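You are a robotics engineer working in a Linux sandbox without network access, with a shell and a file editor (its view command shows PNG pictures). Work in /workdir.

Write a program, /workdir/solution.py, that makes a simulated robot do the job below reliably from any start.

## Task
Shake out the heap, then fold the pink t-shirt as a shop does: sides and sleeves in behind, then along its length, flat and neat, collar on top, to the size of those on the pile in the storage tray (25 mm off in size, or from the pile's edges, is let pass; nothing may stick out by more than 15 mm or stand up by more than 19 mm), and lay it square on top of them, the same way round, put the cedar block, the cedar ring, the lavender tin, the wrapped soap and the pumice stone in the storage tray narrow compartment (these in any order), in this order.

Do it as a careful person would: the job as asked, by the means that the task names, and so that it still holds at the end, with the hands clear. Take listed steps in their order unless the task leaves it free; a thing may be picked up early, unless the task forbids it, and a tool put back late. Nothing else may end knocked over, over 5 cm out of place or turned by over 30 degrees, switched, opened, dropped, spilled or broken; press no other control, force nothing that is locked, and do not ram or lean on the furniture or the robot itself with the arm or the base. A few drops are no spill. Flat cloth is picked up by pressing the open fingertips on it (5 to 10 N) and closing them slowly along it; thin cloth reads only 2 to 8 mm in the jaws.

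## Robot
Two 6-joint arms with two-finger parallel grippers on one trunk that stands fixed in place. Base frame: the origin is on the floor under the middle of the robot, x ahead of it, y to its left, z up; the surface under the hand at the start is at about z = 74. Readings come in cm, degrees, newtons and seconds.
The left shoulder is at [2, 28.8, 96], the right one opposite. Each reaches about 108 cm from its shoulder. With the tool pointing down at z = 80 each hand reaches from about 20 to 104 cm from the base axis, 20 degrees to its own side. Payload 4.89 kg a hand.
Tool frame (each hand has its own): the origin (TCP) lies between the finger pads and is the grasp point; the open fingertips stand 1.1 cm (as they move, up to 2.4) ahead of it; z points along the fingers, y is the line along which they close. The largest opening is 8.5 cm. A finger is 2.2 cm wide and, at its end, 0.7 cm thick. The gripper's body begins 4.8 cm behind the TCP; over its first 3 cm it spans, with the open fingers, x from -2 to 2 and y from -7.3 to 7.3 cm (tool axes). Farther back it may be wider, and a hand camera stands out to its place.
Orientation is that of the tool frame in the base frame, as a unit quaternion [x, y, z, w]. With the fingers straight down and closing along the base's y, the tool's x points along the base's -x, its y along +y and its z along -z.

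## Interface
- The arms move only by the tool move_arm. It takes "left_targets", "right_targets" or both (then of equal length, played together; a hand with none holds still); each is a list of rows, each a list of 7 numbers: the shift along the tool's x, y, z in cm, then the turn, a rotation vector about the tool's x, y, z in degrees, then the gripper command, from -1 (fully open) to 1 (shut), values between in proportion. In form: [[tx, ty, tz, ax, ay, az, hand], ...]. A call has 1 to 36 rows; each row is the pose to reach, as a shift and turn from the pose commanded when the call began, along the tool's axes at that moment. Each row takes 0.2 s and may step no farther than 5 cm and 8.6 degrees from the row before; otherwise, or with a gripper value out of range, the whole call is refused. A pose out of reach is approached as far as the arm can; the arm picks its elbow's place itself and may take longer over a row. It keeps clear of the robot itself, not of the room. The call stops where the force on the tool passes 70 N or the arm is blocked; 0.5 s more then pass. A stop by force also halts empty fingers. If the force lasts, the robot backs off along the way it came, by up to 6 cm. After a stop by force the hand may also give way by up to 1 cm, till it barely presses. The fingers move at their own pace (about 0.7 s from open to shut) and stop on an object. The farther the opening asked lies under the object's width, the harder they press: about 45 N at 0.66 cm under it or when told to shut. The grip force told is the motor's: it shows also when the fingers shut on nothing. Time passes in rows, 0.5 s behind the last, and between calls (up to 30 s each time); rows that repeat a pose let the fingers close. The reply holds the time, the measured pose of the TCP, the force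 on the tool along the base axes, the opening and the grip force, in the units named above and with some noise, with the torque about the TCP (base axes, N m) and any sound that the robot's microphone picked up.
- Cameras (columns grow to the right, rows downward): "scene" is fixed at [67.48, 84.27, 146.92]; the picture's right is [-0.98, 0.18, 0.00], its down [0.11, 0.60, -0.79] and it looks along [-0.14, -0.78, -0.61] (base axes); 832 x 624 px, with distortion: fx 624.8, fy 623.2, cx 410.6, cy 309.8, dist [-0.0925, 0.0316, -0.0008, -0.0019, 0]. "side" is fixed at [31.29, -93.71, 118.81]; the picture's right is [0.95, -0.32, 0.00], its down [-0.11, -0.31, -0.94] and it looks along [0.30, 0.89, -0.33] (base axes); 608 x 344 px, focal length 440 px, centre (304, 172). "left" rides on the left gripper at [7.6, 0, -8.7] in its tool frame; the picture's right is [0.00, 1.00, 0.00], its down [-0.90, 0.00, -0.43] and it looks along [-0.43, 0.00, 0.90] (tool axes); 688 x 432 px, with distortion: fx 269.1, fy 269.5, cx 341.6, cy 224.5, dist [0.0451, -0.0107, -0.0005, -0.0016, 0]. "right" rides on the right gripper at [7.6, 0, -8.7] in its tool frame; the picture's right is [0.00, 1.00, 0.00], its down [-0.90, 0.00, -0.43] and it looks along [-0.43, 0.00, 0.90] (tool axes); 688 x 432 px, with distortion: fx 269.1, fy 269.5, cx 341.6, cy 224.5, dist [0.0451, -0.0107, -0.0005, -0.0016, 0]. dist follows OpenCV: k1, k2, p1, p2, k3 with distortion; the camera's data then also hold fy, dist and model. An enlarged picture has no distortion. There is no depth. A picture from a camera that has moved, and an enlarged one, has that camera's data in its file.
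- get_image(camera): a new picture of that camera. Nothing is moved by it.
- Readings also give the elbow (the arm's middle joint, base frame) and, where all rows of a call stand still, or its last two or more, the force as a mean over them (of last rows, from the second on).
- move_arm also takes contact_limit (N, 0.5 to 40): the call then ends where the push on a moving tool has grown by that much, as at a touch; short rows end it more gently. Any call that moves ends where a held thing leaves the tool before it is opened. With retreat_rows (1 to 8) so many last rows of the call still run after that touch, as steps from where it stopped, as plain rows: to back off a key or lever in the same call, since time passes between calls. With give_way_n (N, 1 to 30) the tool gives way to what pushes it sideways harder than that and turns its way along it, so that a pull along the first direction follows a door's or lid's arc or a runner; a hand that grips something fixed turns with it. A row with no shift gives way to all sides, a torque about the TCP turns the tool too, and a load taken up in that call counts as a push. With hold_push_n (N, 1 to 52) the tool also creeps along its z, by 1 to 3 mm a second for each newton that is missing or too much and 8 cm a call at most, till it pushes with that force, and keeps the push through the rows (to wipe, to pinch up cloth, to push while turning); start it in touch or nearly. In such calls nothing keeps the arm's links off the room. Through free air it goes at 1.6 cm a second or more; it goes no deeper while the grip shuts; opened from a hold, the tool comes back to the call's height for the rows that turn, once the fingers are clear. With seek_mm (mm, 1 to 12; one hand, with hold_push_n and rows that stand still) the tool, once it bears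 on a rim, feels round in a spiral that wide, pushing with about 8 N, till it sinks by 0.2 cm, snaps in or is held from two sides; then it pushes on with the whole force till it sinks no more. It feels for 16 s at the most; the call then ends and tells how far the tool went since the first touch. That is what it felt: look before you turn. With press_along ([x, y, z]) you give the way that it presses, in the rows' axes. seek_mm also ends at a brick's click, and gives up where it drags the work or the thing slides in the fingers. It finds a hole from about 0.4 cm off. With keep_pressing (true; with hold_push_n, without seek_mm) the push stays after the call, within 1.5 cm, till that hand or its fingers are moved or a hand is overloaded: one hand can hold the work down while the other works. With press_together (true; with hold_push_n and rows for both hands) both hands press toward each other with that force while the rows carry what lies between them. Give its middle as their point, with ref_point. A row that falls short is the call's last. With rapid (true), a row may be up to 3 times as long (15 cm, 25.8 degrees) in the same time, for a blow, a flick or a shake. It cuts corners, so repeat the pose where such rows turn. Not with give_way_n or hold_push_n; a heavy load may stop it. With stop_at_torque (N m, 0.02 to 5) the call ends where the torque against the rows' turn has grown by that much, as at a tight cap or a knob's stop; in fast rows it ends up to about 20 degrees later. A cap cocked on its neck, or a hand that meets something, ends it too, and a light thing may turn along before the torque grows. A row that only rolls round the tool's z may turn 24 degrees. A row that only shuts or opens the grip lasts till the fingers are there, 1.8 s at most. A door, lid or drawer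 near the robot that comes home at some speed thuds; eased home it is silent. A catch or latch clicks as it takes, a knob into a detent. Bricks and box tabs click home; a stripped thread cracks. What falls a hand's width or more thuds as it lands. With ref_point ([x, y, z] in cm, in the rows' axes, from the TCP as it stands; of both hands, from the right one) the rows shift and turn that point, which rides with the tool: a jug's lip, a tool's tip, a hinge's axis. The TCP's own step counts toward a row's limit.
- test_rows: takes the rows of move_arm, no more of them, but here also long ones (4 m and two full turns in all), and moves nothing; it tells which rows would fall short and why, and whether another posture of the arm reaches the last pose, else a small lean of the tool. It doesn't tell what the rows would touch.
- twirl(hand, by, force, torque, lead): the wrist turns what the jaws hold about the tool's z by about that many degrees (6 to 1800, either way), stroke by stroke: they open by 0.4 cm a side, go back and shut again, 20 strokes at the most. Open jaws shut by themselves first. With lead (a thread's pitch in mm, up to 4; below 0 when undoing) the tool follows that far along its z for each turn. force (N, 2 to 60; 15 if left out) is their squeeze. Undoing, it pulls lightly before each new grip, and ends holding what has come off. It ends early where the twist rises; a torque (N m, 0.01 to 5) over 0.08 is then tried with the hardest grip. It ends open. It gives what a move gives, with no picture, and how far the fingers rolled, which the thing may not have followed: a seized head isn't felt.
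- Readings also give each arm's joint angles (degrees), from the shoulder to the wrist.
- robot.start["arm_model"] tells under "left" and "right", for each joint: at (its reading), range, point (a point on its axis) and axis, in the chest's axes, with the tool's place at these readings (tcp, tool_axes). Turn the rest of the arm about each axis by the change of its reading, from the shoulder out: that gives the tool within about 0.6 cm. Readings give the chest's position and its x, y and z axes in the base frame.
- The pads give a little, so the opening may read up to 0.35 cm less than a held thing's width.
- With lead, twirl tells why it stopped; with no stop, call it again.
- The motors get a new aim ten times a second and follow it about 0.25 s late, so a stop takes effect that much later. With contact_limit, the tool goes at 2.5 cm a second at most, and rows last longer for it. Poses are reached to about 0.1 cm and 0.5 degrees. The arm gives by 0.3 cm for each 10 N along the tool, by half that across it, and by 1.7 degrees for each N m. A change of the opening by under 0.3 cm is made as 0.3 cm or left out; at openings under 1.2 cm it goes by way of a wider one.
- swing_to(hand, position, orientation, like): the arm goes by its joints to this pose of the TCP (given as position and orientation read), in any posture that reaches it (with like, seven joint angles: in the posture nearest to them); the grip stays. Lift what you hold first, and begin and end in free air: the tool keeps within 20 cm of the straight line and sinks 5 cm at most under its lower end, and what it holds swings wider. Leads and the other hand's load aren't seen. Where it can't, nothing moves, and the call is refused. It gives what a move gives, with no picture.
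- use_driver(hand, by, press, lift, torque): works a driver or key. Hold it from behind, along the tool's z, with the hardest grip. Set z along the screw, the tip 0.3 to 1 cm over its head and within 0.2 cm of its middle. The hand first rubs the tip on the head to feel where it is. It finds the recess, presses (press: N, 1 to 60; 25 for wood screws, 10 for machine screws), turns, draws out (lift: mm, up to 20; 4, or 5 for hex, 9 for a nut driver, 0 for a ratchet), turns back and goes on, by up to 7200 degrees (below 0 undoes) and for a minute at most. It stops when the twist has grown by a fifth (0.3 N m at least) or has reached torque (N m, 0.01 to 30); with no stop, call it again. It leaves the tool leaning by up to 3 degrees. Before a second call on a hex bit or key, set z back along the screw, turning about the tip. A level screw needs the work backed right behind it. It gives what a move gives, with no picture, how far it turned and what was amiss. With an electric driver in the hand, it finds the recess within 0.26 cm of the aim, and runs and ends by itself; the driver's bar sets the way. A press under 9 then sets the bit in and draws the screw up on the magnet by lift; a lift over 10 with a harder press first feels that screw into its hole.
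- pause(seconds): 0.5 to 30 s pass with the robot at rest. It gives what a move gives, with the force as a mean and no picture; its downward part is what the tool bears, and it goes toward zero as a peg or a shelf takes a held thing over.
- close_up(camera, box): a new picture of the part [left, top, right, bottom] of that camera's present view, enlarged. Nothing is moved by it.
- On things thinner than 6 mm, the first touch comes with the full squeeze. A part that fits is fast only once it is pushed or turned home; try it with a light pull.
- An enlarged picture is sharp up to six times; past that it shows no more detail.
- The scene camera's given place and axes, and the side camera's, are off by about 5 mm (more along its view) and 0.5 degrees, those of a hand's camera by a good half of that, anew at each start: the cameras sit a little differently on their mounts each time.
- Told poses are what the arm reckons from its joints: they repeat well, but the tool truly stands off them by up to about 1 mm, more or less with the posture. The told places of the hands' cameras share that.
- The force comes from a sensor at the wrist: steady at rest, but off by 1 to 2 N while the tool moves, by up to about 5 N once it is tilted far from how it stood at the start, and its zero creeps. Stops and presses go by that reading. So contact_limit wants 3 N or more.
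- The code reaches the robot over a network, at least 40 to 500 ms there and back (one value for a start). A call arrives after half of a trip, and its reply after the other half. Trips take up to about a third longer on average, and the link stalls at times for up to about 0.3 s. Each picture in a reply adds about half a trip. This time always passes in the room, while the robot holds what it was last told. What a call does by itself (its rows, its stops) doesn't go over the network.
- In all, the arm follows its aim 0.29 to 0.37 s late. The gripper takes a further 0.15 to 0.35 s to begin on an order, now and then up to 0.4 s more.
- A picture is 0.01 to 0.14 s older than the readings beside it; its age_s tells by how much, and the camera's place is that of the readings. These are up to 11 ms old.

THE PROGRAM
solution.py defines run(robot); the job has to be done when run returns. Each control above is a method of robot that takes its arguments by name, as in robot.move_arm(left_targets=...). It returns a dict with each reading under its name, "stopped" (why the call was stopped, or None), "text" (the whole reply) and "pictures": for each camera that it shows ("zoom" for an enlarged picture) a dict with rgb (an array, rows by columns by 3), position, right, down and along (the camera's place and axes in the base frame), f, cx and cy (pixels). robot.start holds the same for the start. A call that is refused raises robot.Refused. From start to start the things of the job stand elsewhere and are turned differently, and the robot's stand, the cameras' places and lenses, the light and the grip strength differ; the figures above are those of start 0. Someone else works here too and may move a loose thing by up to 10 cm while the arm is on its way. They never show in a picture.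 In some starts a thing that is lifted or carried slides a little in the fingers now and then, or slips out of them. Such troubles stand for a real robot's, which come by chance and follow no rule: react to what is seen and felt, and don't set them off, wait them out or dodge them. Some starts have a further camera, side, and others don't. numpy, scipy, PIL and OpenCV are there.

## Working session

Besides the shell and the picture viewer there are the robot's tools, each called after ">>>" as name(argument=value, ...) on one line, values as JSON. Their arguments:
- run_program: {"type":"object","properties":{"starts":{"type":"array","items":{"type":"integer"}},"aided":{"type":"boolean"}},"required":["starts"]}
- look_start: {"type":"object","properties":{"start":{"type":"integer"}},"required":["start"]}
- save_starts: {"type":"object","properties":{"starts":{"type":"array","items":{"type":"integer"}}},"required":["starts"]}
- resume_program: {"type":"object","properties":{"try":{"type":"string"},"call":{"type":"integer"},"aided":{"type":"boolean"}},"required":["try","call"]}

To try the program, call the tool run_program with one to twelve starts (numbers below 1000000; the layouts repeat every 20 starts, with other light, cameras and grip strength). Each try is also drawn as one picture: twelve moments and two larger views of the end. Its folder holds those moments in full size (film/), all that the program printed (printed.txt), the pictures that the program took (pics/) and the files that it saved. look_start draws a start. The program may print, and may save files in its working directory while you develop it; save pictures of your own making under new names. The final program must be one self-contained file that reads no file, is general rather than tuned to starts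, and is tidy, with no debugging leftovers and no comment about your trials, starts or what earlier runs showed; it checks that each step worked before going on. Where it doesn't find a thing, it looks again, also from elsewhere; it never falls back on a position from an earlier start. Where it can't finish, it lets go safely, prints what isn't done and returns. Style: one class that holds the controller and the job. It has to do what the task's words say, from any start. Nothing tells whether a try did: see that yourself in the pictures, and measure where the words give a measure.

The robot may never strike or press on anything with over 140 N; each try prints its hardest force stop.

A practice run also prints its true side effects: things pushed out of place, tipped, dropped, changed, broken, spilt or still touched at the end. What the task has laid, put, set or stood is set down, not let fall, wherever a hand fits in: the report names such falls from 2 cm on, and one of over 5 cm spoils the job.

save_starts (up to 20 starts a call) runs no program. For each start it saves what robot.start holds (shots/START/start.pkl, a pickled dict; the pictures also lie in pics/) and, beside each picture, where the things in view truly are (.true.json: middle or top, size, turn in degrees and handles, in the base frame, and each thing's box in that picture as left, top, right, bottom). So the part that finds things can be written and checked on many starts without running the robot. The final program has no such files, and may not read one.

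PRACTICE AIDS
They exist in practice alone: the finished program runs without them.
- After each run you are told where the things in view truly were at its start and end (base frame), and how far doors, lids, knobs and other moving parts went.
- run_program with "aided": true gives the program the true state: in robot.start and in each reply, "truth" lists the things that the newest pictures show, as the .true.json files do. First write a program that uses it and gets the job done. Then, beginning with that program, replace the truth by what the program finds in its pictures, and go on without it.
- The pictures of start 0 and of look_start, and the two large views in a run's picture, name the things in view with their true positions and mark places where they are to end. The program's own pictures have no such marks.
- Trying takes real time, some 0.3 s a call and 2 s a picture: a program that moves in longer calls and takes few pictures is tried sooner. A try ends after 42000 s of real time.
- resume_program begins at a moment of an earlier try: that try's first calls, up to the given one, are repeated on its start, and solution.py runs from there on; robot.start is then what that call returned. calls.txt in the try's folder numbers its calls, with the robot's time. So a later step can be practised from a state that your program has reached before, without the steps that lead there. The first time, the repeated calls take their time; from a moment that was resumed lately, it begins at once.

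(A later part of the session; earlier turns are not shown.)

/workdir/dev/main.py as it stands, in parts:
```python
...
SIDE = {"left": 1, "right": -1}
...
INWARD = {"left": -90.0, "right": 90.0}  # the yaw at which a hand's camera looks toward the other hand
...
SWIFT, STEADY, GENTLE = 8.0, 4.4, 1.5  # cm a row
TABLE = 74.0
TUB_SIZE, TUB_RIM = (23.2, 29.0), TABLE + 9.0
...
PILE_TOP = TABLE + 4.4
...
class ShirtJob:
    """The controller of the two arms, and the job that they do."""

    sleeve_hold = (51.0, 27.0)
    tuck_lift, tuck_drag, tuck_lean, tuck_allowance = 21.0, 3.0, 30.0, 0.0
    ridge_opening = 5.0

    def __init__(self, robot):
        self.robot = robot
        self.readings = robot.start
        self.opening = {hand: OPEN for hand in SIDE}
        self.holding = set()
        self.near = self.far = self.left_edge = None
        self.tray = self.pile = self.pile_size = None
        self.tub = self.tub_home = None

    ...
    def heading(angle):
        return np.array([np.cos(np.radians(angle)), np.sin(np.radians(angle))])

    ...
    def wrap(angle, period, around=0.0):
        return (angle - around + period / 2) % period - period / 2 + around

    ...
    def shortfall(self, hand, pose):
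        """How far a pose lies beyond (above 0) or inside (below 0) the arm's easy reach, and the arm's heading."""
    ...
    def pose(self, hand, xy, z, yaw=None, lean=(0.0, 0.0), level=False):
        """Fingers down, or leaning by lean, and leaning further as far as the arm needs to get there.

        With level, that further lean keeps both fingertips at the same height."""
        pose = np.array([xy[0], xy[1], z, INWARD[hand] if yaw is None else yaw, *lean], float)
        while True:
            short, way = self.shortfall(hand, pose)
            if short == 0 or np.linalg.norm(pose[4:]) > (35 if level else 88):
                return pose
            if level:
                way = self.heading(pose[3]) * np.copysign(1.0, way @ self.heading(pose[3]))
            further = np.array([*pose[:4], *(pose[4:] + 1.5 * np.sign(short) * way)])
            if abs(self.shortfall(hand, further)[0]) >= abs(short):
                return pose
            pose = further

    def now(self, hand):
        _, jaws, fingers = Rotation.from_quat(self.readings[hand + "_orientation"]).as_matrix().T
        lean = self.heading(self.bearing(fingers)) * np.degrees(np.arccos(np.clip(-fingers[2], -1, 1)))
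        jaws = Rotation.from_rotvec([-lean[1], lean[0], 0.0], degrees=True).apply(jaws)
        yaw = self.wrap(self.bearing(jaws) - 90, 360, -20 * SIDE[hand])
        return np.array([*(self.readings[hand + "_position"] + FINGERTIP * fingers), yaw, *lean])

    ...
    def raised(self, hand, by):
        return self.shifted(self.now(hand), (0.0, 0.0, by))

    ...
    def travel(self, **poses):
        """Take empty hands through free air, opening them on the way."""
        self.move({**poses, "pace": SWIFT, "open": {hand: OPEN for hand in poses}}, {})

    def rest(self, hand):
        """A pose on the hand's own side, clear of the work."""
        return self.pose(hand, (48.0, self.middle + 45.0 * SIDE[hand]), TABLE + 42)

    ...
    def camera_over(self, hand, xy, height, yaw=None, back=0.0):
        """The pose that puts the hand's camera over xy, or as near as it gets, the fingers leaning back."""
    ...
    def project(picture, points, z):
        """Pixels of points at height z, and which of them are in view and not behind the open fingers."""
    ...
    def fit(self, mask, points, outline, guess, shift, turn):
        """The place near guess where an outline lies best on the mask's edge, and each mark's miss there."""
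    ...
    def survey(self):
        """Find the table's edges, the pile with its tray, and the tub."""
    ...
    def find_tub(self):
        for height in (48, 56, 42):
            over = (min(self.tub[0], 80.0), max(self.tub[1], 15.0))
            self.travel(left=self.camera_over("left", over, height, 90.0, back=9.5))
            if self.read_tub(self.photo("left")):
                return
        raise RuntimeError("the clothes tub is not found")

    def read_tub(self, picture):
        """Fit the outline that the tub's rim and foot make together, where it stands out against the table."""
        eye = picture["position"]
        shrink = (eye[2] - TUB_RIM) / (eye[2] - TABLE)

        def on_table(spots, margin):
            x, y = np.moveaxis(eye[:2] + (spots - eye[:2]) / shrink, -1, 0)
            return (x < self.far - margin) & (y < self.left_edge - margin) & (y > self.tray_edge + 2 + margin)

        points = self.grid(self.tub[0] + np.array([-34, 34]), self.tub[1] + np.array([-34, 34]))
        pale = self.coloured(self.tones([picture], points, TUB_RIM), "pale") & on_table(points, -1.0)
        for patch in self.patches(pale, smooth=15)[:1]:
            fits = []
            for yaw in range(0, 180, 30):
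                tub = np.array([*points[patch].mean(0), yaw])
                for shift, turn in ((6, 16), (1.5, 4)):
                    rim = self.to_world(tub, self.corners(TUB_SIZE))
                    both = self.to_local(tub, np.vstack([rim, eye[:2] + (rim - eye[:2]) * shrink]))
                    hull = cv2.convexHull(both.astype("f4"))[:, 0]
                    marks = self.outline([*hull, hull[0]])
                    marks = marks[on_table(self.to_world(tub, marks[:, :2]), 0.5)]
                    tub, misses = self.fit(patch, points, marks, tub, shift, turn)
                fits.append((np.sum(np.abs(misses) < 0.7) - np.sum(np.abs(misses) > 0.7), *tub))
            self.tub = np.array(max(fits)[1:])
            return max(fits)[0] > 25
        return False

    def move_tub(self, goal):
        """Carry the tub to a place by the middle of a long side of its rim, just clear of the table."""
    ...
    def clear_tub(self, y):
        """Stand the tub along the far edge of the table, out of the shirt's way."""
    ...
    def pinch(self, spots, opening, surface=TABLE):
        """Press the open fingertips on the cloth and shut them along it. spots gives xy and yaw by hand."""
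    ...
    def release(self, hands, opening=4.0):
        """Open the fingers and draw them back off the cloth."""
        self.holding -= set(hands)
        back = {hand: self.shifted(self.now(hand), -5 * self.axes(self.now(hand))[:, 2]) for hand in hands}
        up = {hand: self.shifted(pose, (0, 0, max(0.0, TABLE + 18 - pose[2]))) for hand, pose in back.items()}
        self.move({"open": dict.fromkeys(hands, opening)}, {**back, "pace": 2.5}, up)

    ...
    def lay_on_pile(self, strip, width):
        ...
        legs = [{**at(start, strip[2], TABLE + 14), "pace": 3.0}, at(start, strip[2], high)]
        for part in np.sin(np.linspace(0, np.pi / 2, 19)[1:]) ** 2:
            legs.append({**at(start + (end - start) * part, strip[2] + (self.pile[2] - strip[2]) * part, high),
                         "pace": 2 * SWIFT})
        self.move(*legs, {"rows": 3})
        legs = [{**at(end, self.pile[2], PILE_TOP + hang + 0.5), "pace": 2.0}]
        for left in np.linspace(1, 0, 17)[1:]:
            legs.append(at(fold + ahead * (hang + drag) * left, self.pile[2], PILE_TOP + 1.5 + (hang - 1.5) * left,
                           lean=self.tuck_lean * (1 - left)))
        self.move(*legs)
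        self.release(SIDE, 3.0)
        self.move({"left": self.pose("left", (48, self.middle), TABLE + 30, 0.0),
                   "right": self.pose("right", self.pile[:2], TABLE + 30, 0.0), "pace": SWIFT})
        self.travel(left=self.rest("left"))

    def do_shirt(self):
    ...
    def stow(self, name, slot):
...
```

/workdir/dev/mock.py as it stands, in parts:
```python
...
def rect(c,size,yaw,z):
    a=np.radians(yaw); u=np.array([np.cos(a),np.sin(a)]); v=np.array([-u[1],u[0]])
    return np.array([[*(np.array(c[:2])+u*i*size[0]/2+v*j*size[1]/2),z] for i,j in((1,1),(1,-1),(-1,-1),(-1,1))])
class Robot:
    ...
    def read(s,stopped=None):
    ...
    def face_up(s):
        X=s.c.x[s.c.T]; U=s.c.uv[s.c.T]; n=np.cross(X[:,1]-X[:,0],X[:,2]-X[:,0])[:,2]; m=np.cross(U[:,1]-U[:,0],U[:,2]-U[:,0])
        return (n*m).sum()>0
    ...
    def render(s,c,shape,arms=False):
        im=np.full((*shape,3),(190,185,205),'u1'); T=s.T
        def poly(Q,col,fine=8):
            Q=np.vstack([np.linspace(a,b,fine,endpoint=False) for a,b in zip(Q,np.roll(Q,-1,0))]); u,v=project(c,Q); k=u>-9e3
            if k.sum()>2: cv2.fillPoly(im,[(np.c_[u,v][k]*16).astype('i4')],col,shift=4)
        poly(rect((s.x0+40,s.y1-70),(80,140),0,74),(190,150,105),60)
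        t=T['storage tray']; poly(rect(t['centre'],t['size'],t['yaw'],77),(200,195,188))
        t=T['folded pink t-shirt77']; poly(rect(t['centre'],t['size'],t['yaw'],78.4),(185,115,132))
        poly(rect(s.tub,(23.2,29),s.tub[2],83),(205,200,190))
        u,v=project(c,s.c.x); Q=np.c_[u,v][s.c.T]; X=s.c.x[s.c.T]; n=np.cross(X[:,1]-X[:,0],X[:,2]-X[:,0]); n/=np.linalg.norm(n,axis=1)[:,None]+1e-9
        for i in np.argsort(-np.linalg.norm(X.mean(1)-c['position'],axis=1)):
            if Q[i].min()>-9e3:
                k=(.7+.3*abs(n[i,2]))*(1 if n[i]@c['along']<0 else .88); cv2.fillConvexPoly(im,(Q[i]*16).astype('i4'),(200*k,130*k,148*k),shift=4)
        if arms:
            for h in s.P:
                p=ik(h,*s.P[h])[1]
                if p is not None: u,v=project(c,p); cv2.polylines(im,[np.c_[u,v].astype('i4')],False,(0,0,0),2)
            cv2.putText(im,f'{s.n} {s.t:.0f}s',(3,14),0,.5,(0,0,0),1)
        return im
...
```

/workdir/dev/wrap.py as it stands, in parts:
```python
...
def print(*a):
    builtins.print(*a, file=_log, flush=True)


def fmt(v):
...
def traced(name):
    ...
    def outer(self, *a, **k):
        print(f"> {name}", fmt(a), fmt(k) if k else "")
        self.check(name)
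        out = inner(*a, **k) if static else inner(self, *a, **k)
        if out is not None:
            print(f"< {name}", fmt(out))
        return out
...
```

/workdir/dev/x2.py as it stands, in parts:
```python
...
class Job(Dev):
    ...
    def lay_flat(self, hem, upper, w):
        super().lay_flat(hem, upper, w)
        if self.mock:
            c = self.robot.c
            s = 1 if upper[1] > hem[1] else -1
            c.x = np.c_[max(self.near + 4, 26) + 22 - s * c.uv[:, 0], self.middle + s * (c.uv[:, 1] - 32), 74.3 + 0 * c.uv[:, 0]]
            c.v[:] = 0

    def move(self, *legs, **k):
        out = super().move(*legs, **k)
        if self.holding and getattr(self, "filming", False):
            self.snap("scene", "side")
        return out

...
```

View /workdir/dev/o.png

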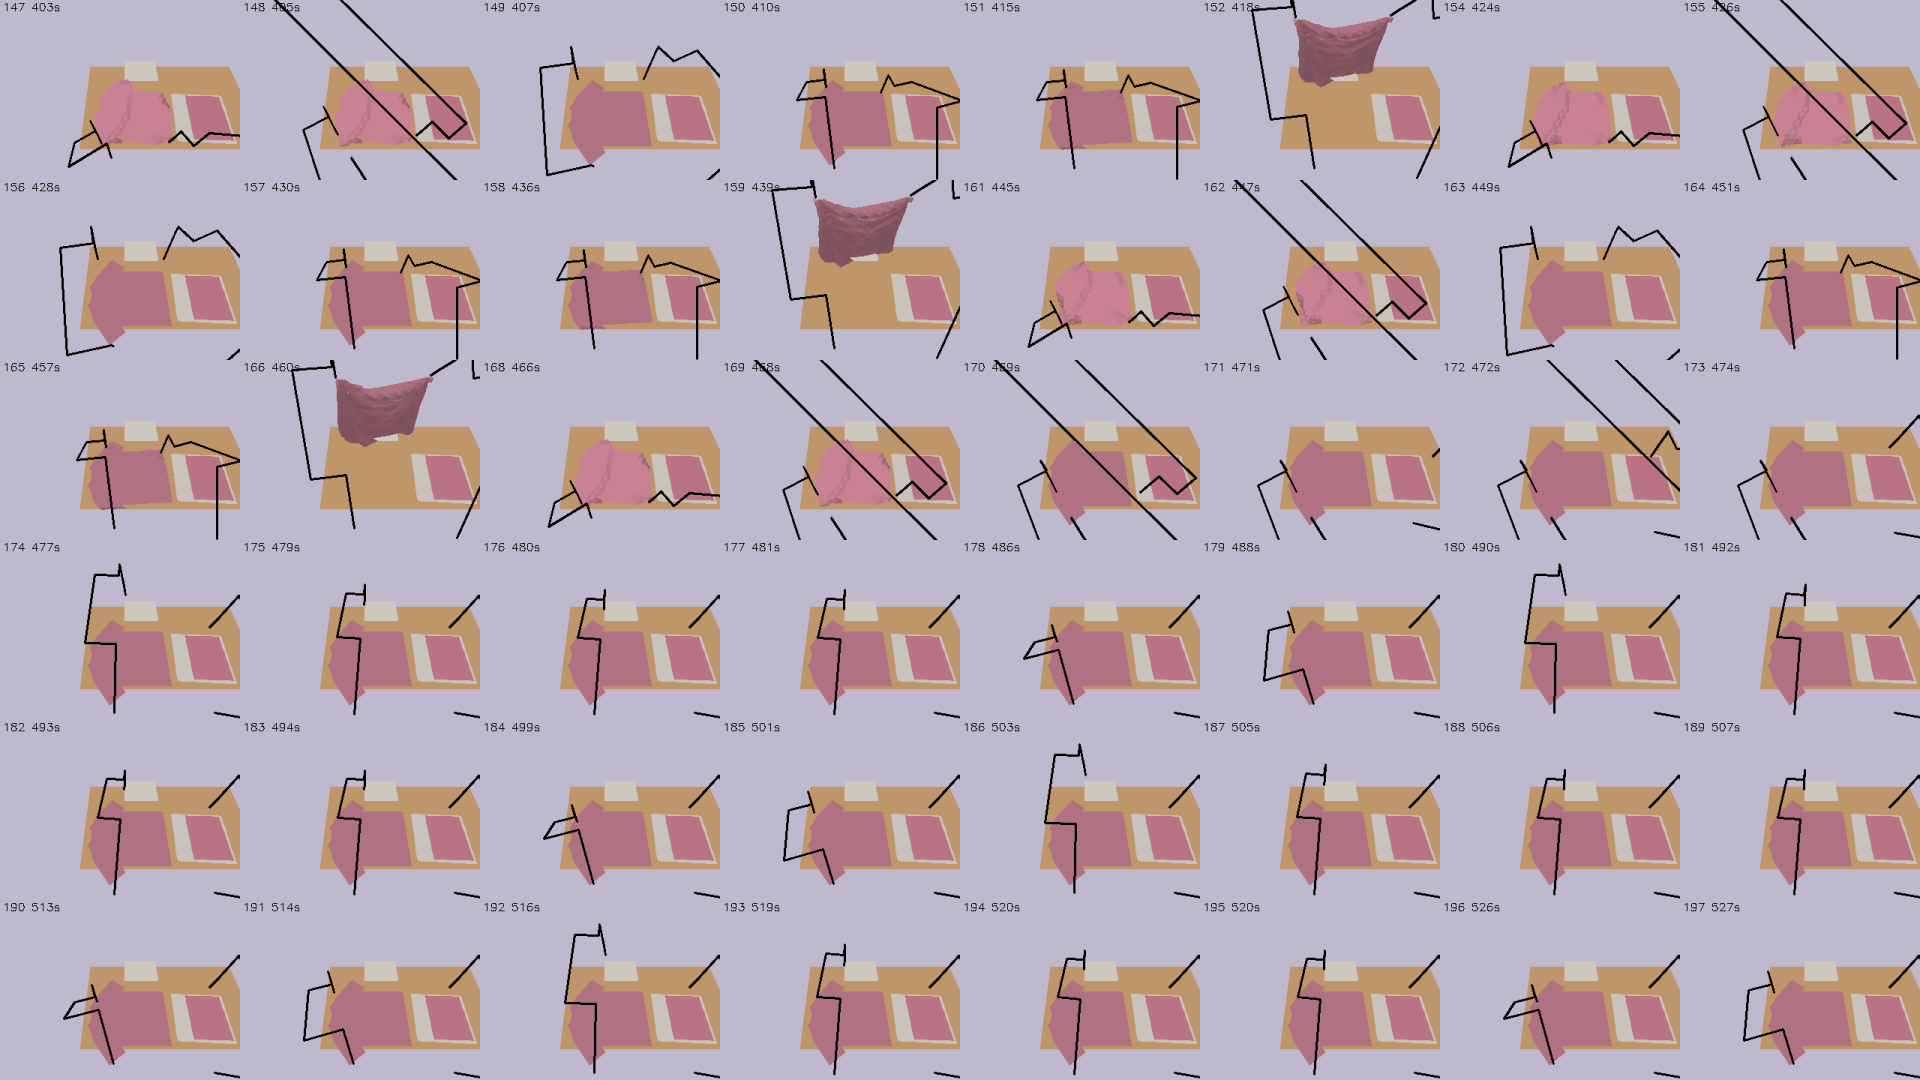

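```bash
cd /workdir; python3 - <<'E'
s=open('dev/mock.py').read()
s=s.replace("        poly(rect(s.tub,(23.2,29),s.tub[2],83),(205,200,190))\n","        for z in np.arange(74,83.1,.5): poly(rect(s.tub,(23.2,29),s.tub[2],z),(205,200,190))\n")
s=s.replace("m=np.cross(U[:,1]-U[:,0],U[:,2]-U[:,0])","a=U[:,1]-U[:,0]; b=U[:,2]-U[:,0]; m=a[:,0]*b[:,1]-a[:,1]*b[:,0]")
open('dev/mock.py','w').write(s)
s=open('dev/x2.py').read()
s=s.replace("+ 22 - s * c.uv[:, 0]","+ 22 + s * (1 if getattr(self, 'again', 0) else -1) * c.uv[:, 0]").replace("            c.v[:] = 0\n","            c.v[:] = 0\n            self.again = 1\n")
open('dev/x2.py','w').write(s)
E
cat dev/main.py dev/wrap.py dev/x2.py > solution.py; python3 dev/mock.py 0; cut -c1-200 /tmp/mock0/log.txt | grep -v '^   '| grep -v _tub| sed -n 25,100p
```

```text
   !! call 81 row 13: left q5=178 at [33. 46. 77.]
   !! call 83 row 0: left q5=179 at [34. 48. 99.]
   !! call 88 row 13: arms gap 1.5
   !! call 89 row 0: arms gap 2.3
   !! call 90 row 0: arms gap -4.5
shirt True
EXC RuntimeError('the clothes tub could not be moved')
layout 0 clock 298 real 23
time 297.79999999999984
> release ({left:1 right:-1}) 
> view_cloth () 
< view_cloth (<(352, 380)> <(352, 380, 2)> {left:pic right:pic})
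> match_flat (<(352, 380)> <(352, 380, 2)>) 
< match_flat ([53.6 -12.0 85.6] (9.6 5.7 5.8))
> match_diagonal (<(352, 380)> <(352, 380, 2)>) 
< match_diagonal ([68.5 -11.5] [34.8 25.9])
folding the shirt: the clothes tub could not be moved
> let_go () 
> view_cloth () 
< view_cloth (<(352, 380)> <(352, 380, 2)> {left:pic right:pic})
> match_flat (<(352, 380)> <(352, 380, 2)>) 
< match_flat ([42.6 42.5 -60.4] (2.4 6.1 0.7))
> match_diagonal (<(352, 380)> <(352, 380, 2)>) 
< match_diagonal ([68.8 -10.9] [34.2 25.6])
> lay_flat ([68.8 -10.9] [34.2 25.6] 21.0) 
> pinch ({left:([34.2 25.6] -46.6) right:([68.8 -10.9] 133.4)} 5.0) 
> stretch (8) 
< stretch 50.3
> release ({left:1 right:-1}) 
> view_cloth () 
< view_cloth (<(352, 380)> <(352, 380, 2)> {left:pic right:pic})
> match_flat (<(352, 380)> <(352, 380, 2)>) 
< match_flat ([49.0 -13.5 90.0] (0.011 0.170 0.072))
> lay_flat ([70.5 -11.4] [76.0 37.4] 27.0) 
> pinch ({left:([76.0 37.4] -96.4) right:([70.5 -11.4] 83.6)} 5.0) 
> stretch (8) 
< stretch 49.1
> release ({left:1 right:-1}) 
> view_cloth () 
< view_cloth (<(352, 380)> <(352, 380, 2)> {left:pic right:pic})
> match_flat (<(352, 380)> <(352, 380, 2)>) 
< match_flat ([48.9 -13.5 89.9] (0.030 0.159 0.080))
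> fold_sides ([48.9 -13.5 89.9] <(352, 380)> <(352, 380, 2)>) 
> tuck ([48.9 -13.5 89.9] <(352, 380)> <(352, 380, 2)> -14.6) 
> pinch ({left:([63.6 44.9] -90.1) right:([63.6 -10.9] 89.9)} 5.0) 
> release ({left:1 right:-1} 3.0) 
> view_cloth () 
< view_cloth (<(352, 380)> <(352, 380, 2)> {left:pic right:pic})
> tuck ([48.9 -13.5 89.9] <(352, 380)> <(352, 380, 2)> 13.1 0.020) 
> pinch ({left:([35.4 43.9] -88.9) right:([36.4 -11.6] 91.1)} 5.0) 
> release ({left:1 right:-1} 3.0) 
> view_cloth () 
< view_cloth (<(352, 380)> <(352, 380, 2)> {left:pic right:pic})
> measure_fold ([48.9 -13.5 89.9] <(30795, 2)>) 
< measure_fold ([47.8 18.2 90.8] [65.1 30.3])
< fold_sides ([47.4 50.8 90.8] 30.3)
> find_tray () 
> measure_fold ([47.3 -44.8 -2.0] <(28162, 2)>) 
< measure_fold ([47.3 -44.8 -2.2] [38.4 29.2])
> lay_on_pile ([47.4 50.8 90.8] 30.3) 
> pinch ({left:([35.8 11.7] 0.8) right:([60.0 12.0] 0.8)} 5.0 74.4) 
> release ({left:1 right:-1} 3.0) 
moving the tub: what the hand held has slipped out of its fingers
moving the tub: what the hand held has slipped out of its fingers
moving the tub: what the hand held has slipped out of its fingers
moving the tub: what the hand held has slipped out of its fingers
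Traceback (most recent call last):
  File "/workdir/solution.py", line 1088, in run
  File "/workdir/solution.py", line 1142, in run
  File "/workdir/solution.py", line 1072, in outer
RuntimeError: the clothes tub could not be moved
```

View /workdir/dev/o.png

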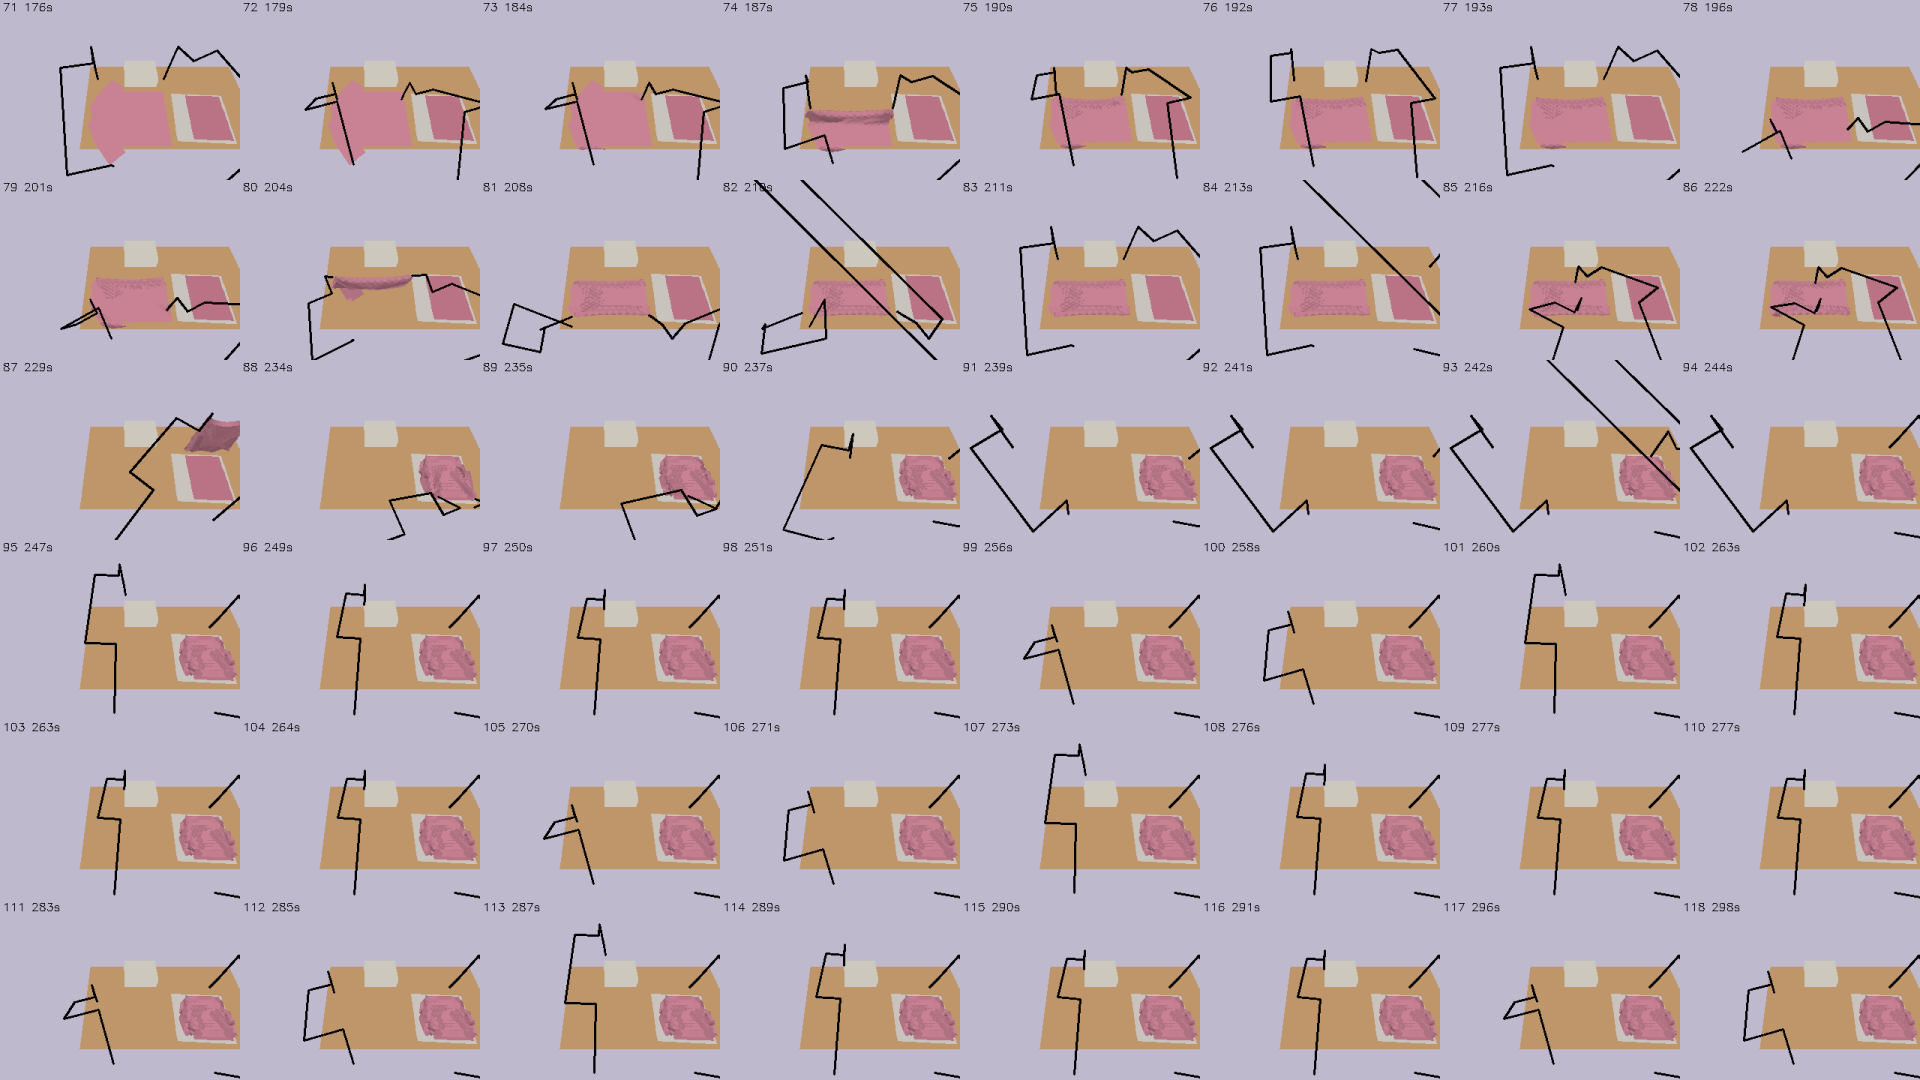

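```bash
cd /workdir; cut -c1-170 /tmp/mock0/log.txt | grep -v '^        T' | grep -A14 'move_tub (\[90.9 8.6' | head -40;  cut -c1-220 /tmp/mock0/log.txt | grep -v '^        T' | grep -A12 '> lay_on_pile'
```

```text
> move_tub ([90.9 8.6 180.0]) 
> find_tub () 
   7s c85.9 #47 n13   | l [80.0 38.2 109.7 90.0 -0.0 -9.5] e0.0 F[0.0 0.0 0.0] w8.5 g0 
   photo #48 left
> read_tub (pic) 
< read_tub True
   7s c87.6 #49 n5   | l [79.5 32.6 84.0 90.0 0.0 -0.0] e0.0 F[0.0 0.0 0.0] w5.0 g0 
   7s c88.5 #50 n2 {contact_limit:12}  | l [79.5 32.6 78.0 90.0 0.0 -0.0] e0.0 F[0.0 0.0 0.0] w5.0 g0 
   7s c89.2 #51 n1   | l [79.5 32.6 78.0 90.0 0.0 -0.0] e0.0 F[0.0 0.0 0.0] w0.5 g40 
   7s c93.3 #52 n18   | l [79.5 8.6 78.1 90.0 0.0 -0.0] e0.0 F[0.0 0.0 0.0] w0.5 g40 
   7s c95.0 #53 n6   | l [79.5 8.6 92.1 90.0 0.0 -0.0] e0.0 F[0.0 0.0 0.0] w5.0 g0 
> find_tub () 
   7s c96.3 #54 n4   | l [80.0 20.6 109.7 90.0 -0.0 -9.5] e0.0 F[0.0 0.0 0.0] w8.5 g0 
   photo #55 left
> read_tub (pic) 
> lay_on_pile ([47.4 50.8 90.8] 30.3) 
> pinch ({left:([35.8 11.7] 0.8) right:([60.0 12.0] 0.8)} 5.0 74.4) 
   15s c216.5 #117 n12   | l [35.8 11.7 74.9 0.8 -0.0 0.0] e0.0 F[0.0 0.0 0.0] w5.0 g0 | r [60.0 12.0 74.9 0.8 0.0 -0.0] e0.0 F[0.0 0.0 0.0] w5.0 g0 
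   15s c221.8 #118 n4 {hold_push_n:7}  | l [35.8 11.7 74.0 0.8 -0.0 0.0] e0.9 F[0.4 0.0 -0.0] w0.5 g40 | r [60.0 12.0 74.0 0.8 0.0 -0.0] e0.9 F[-0.4 -0.0 0.0] w0.5 g40 
   16s c229.1 #119 n34   | l [70.0 -33.2 118.8 -92.2 34.7 -31.0] e0.0 F[0.0 -3.1 0.1] w0.5 g40 | r [69.0 -58.0 118.8 -92.2 -0.0 -0.0] e0.0 F[-0.0 3.1 -0.1] w0.5 g40 
   17s c233.6 #120 n20   | l [30.6 -31.7 79.9 -92.2 30.0 -1.1] e0.0 F[-0.1 -3.0 -0.1] w0.5 g40 | r [29.7 -56.6 79.9 -92.2 36.6 28.1] e0.0 F[0.1 3.0 0.1] w0.5 g40 
> release ({left:1 right:-1} 3.0) 
   17s c235.3 #121 n6   | l [28.1 -31.6 92.0 -92.2 30.0 -1.1] e0.0 F[0.0 0.0 0.0] w3.0 g0 | r [26.8 -58.8 92.0 -92.2 36.6 28.1] e0.0 F[0.0 0.0 0.0] w3.0 g0 
   17s c237.2 #122 n7   | l [48.0 18.5 104.0 0.0 0.0 0.0] e0.0 F[0.0 0.0 0.0] w3.0 g0 | r [47.3 -44.8 104.0 0.0 0.0 0.0] e0.0 F[0.0 0.0 0.0] w3.0 g0 
   17s c239.1 #123 n7   | l [48.0 63.5 116.0 -90.0 0.0 0.0] e0.0 F[0.0 0.0 0.0] w8.5 g0 
   17s c241.0 #124 n7   | r [47.3 -46.1 106.7 90.0 -0.0 -9.5] e0.0 F[0.0 0.0 0.0] w8.5 g0 
   photo #125 right
   18s c242.5 #127 n3   | r [47.3 -32.1 106.7 90.0 0.0 -9.5] e0.0 F[0.0 0.0 0.0] w8.5 g0 
```

```bash
cd /workdir; python3 - <<'E'
s=open('dev/main.py').read()
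def rep(a,b):
    global s
    assert s.count(a)>=1,a
    s=s.replace(a,b)
rep('''        """Fingers down, or leaning by lean, and leaning further as far as the arm needs to get there.

        With level, that further lean keeps both fingertips at the same height."""
        pose = np.array([xy[0], xy[1], z, INWARD[hand] if yaw is None else yaw, *lean], float)
''','''        """Fingers down, or leaning by as much of lean as the arm allows, or leaning as it needs to get there.

        With level, that last lean keeps both fingertips at the same height."""
        for part in np.linspace(1, 0, 16):
            pose = np.array([xy[0], xy[1], z, INWARD[hand] if yaw is None else yaw, *(part * np.array(lean))])
            if self.shortfall(hand, pose)[0] >= 0:
                break
''')
rep("lean=self.tuck_lean * (1 - left)","lean=self.pile_lean * (1 - left)")
rep("    ridge_opening = 5.0\n","    ridge_opening = 5.0\n    pile_lean = 0.0\n")
rep('''        self.move({"left": self.pose("left", (48, self.middle), TABLE + 30, 0.0),
                   "right": self.pose("right", self.pile[:2], TABLE + 30, 0.0), "pace": SWIFT})
        self.travel(left=self.rest("left"))
''','''        self.move({"left": self.pose("left", (48, self.middle - 20), TABLE + 25, self.now("left")[3]), "pace": SWIFT},
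                  {"left": self.rest("left"), "pace": SWIFT})
''')
open('dev/main.py','w').write(s)
s=open('dev/wrap.py').read()
s=s.replace('''            print(f"< {name}", fmt(out))''','''            print(f"< {name}", fmt(out), fmt(self.tub) if name == "read_tub" else "")''')
open('dev/wrap.py','w').write(s)
E
cat dev/main.py dev/wrap.py dev/x2.py > solution.py; python3 dev/mock.py 0;  grep '< read_tub' /tmp/mock0/log.txt; cp /tmp/mock0/$(ls /tmp/mock0 | grep left | sed -n 12p) dev/o2.png; ls /tmp/mock0 | grep left | head -20 | tr '\n' ' '
```

```text
   !! call 88 row 17: arms gap 1.6
   !! call 89 row 0: arms gap 1.6
shirt True
EXC RuntimeError('the clothes tub could not be moved')
layout 0 clock 298 real 27
time 297.6999999999999
< read_tub True [58.3 32.8 85.6]
< read_tub True [58.3 32.8 85.7]
< read_tub True [90.9 32.6 0.0]
< read_tub True [90.8 32.6 -0.0]
< read_tub True [93.8 10.3 90.0]
< read_tub True [89.8 3.0 0.8]
< read_tub False [94.1 3.3 6.8]
< read_tub True [95.2 5.9 90.0]
< read_tub True [93.8 9.7 90.0]
< read_tub True [93.7 9.6 90.0]
< read_tub True [93.8 9.7 90.0]
< read_tub True [93.7 9.5 90.0]
001_left.png 002_left.png 004_left.png 005_left.png 011_left.png 012_left.png 013_left.png 014_left.png 022_left.png 029_left.png 031_left.png 037_left.png 043_left.png 049_left.png 050_left.png 057_left.png 064_left.png 071_left.png 077_left.png 083_left.png 
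```

```bash
cd /workdir; python3 - <<'E'
s=open('dev/main.py').read()
def rep(a,b):
    global s
    assert s.count(a)>=1,a
    s=s.replace(a,b)
rep('''        for height in (48, 56, 42):
            over = (min(self.tub[0], 80.0), max(self.tub[1], 15.0))
            self.travel(left=self.camera_over("left", over, height, 90.0, back=9.5))
''','''        for height in (50, 58, 44):
            self.travel(left=self.camera_over("left", (min(self.tub[0] - 6, 70.0), self.tub[1]), height, 0.0, back=5))
''')
rep('''            return (x < self.far - margin) & (y < self.left_edge - margin) & (y > self.tray_edge + 2 + margin)
''','''            seen = self.project(picture, spots, TUB_RIM)[2]
            return seen & (x < self.far - margin) & (y < self.left_edge - margin) & (y > self.tray_edge + 2 + margin)
''')
rep('''                    tub, misses = self.fit(patch, points, marks, tub, shift, turn)
''','''                    if len(marks) == 0:
                        return False
                    tub, misses = self.fit(patch, points, marks, tub, shift, turn)
''')
open('dev/main.py','w').write(s)
E
cat dev/main.py dev/wrap.py dev/x2.py > solution.py; (for i in 0 1 2; do python3 dev/mock.py $i > /tmp/m$i.txt 2>&1; done) & (for i in 7 9 15; do python3 dev/mock.py $i > /tmp/m$i.txt 2>&1; done); wait; for i in 0 1 2 7 9 15; do cat /tmp/m$i.txt; grep -E '^(folding|moving)' /tmp/mock$i/log.txt; done
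```

```text
   !! call 109 row 17: arms gap 1.6
   !! call 110 row 0: arms gap 1.6
shirt True
layout 0 clock 361 real 29
time 361.39999999999975
   !! call 19 row 5: right reach+1.8 at [48. 54. 87.]
   !! call 20 row 0: right reach+2.0 at [48. 55. 76.]
   !! call 21 row 0: right reach+1.9 at [48. 55. 78.]
   !! call 69 row 17: arms gap 2.8
   !! call 70 row 0: arms gap 2.8
shirt True
layout 1 clock 225 real 18
time 224.60000000000002
   !! call 80 row 3: left reach+0.2 at [78. 42. 81.]
   !! call 80 row 3: right reach+0.9 at [ 78. -15.  81.]
   !! call 92 row 18: arms gap 2.5
   !! call 93 row 0: arms gap 2.5
shirt True
layout 2 clock 306 real 28
time 306.29999999999967
shirt False
EXC RuntimeError('the clothes tub is not found')
layout 7 clock 409 real 36
time 409.1999999999997
folding the shirt: what the hand held has slipped out of its fingers
folding the shirt: what the hand held has slipped out of its fingers
folding the shirt: what the hand held has slipped out of its fingers
   !! call 80 row 3: arms gap 2.4
   !! call 96 row 4: right reach+0.4 at [75. -3. 86.]
shirt True
layout 9 clock 356 real 31
time 355.69999999999965
   !! call 21 row 5: right reach+0.5 at [49. 39. 95.]
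   !! call 37 row 5: right reach+0.1 at [52. 41. 95.]
   !! call 46 row 5: arms gap 2.9
   !! call 48 row 2: arms gap 2.2
   !! call 73 row 7: arms gap 2.7
   !! call 74 row 0: arms gap 2.6
   !! call 75 row 0: arms gap 2.8
shirt True
layout 15 clock 255 real 33
time 255.49999999999977
```

```bash
cd /workdir; grep -E 'read_tub [TF]|move_tub' /tmp/mock7/log.txt | head -12; cat > dev/x3.py <<'E'
class Job(Dev):
    def run(self):
        self.survey()
        self.clear_tub(self.left_edge - TUB_SIZE[1] / 2 - 8)
        self.clear_tub(self.middle - 10)
        self.travel(left=self.rest("left"))
        # two-hand pinch timing on the bare table
        self.pinch_test()
        ahead = self.heading(self.pile[2])
        fold = self.pile[:2] - ahead * (self.pile_size[0] / 2 - 2.0)
        for yaw in (-90, 90):
            def at(centre, z, lean=0.0):
                across = self.heading(self.pile[2] + 90) * 11.5
                return {hand: self.pose(hand, centre + across * SIDE[hand], z, yaw + self.pile[2], lean * ahead) for hand in SIDE}
            print("PILE", yaw)
            self.move({**at(fold + ahead * 37, PILE_TOP + 38), "pace": 7, "open": {"left": 0.5, "right": 0.5}}, may_stop=True)
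            self.move(*[at(fold + ahead * 37 * k, PILE_TOP + 2 + 33 * k) for k in np.linspace(1, 0, 17)[1:]], may_stop=True)
            self.release(SIDE, 3.0)
            self.move({"left": self.pose("left", (48, self.middle - 20), TABLE + 25, self.now("left")[3]), "pace": SWIFT},
                      {"left": self.rest("left"), "pace": SWIFT}, may_stop=True)
        builtins.print(self.stow("pumice stone", -10.0), self.stow("wrapped soap", 0.0))
        self.travel(right=self.rest("right"))
        self.move_tub(self.tub_home)

    def pinch_test(self):
        try:
            self.pinch({"left": ((self.near + 28, self.left_edge - 12), -90), "right": ((self.near + 47, self.middle - 30), 90)}, 5.0)
        except RuntimeError as e:
            print(e)
        self.release(SIDE)
        self.move({h: self.raised(h, 20) for h in SIDE})
E
cat dev/main.py dev/wrap.py dev/x3.py > solution.py
```

```text
< read_tub True [59.8 20.5 87.0]
> move_tub ([90.9 22.5 180.0]) 
< read_tub True [59.8 20.5 86.9]
< read_tub True [90.3 22.4 180.0]
> move_tub ([59.8 20.5 87.0]) 
< read_tub True [90.4 22.5 -0.0]
< read_tub False [86.5 17.0 79.4]
< read_tub False [65.0 0.9 73.9]
< read_tub False [84.5 21.1 -9.7]
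    self.move_tub(self.tub_home)
  File "/workdir/solution.py", line 490, in move_tub
```

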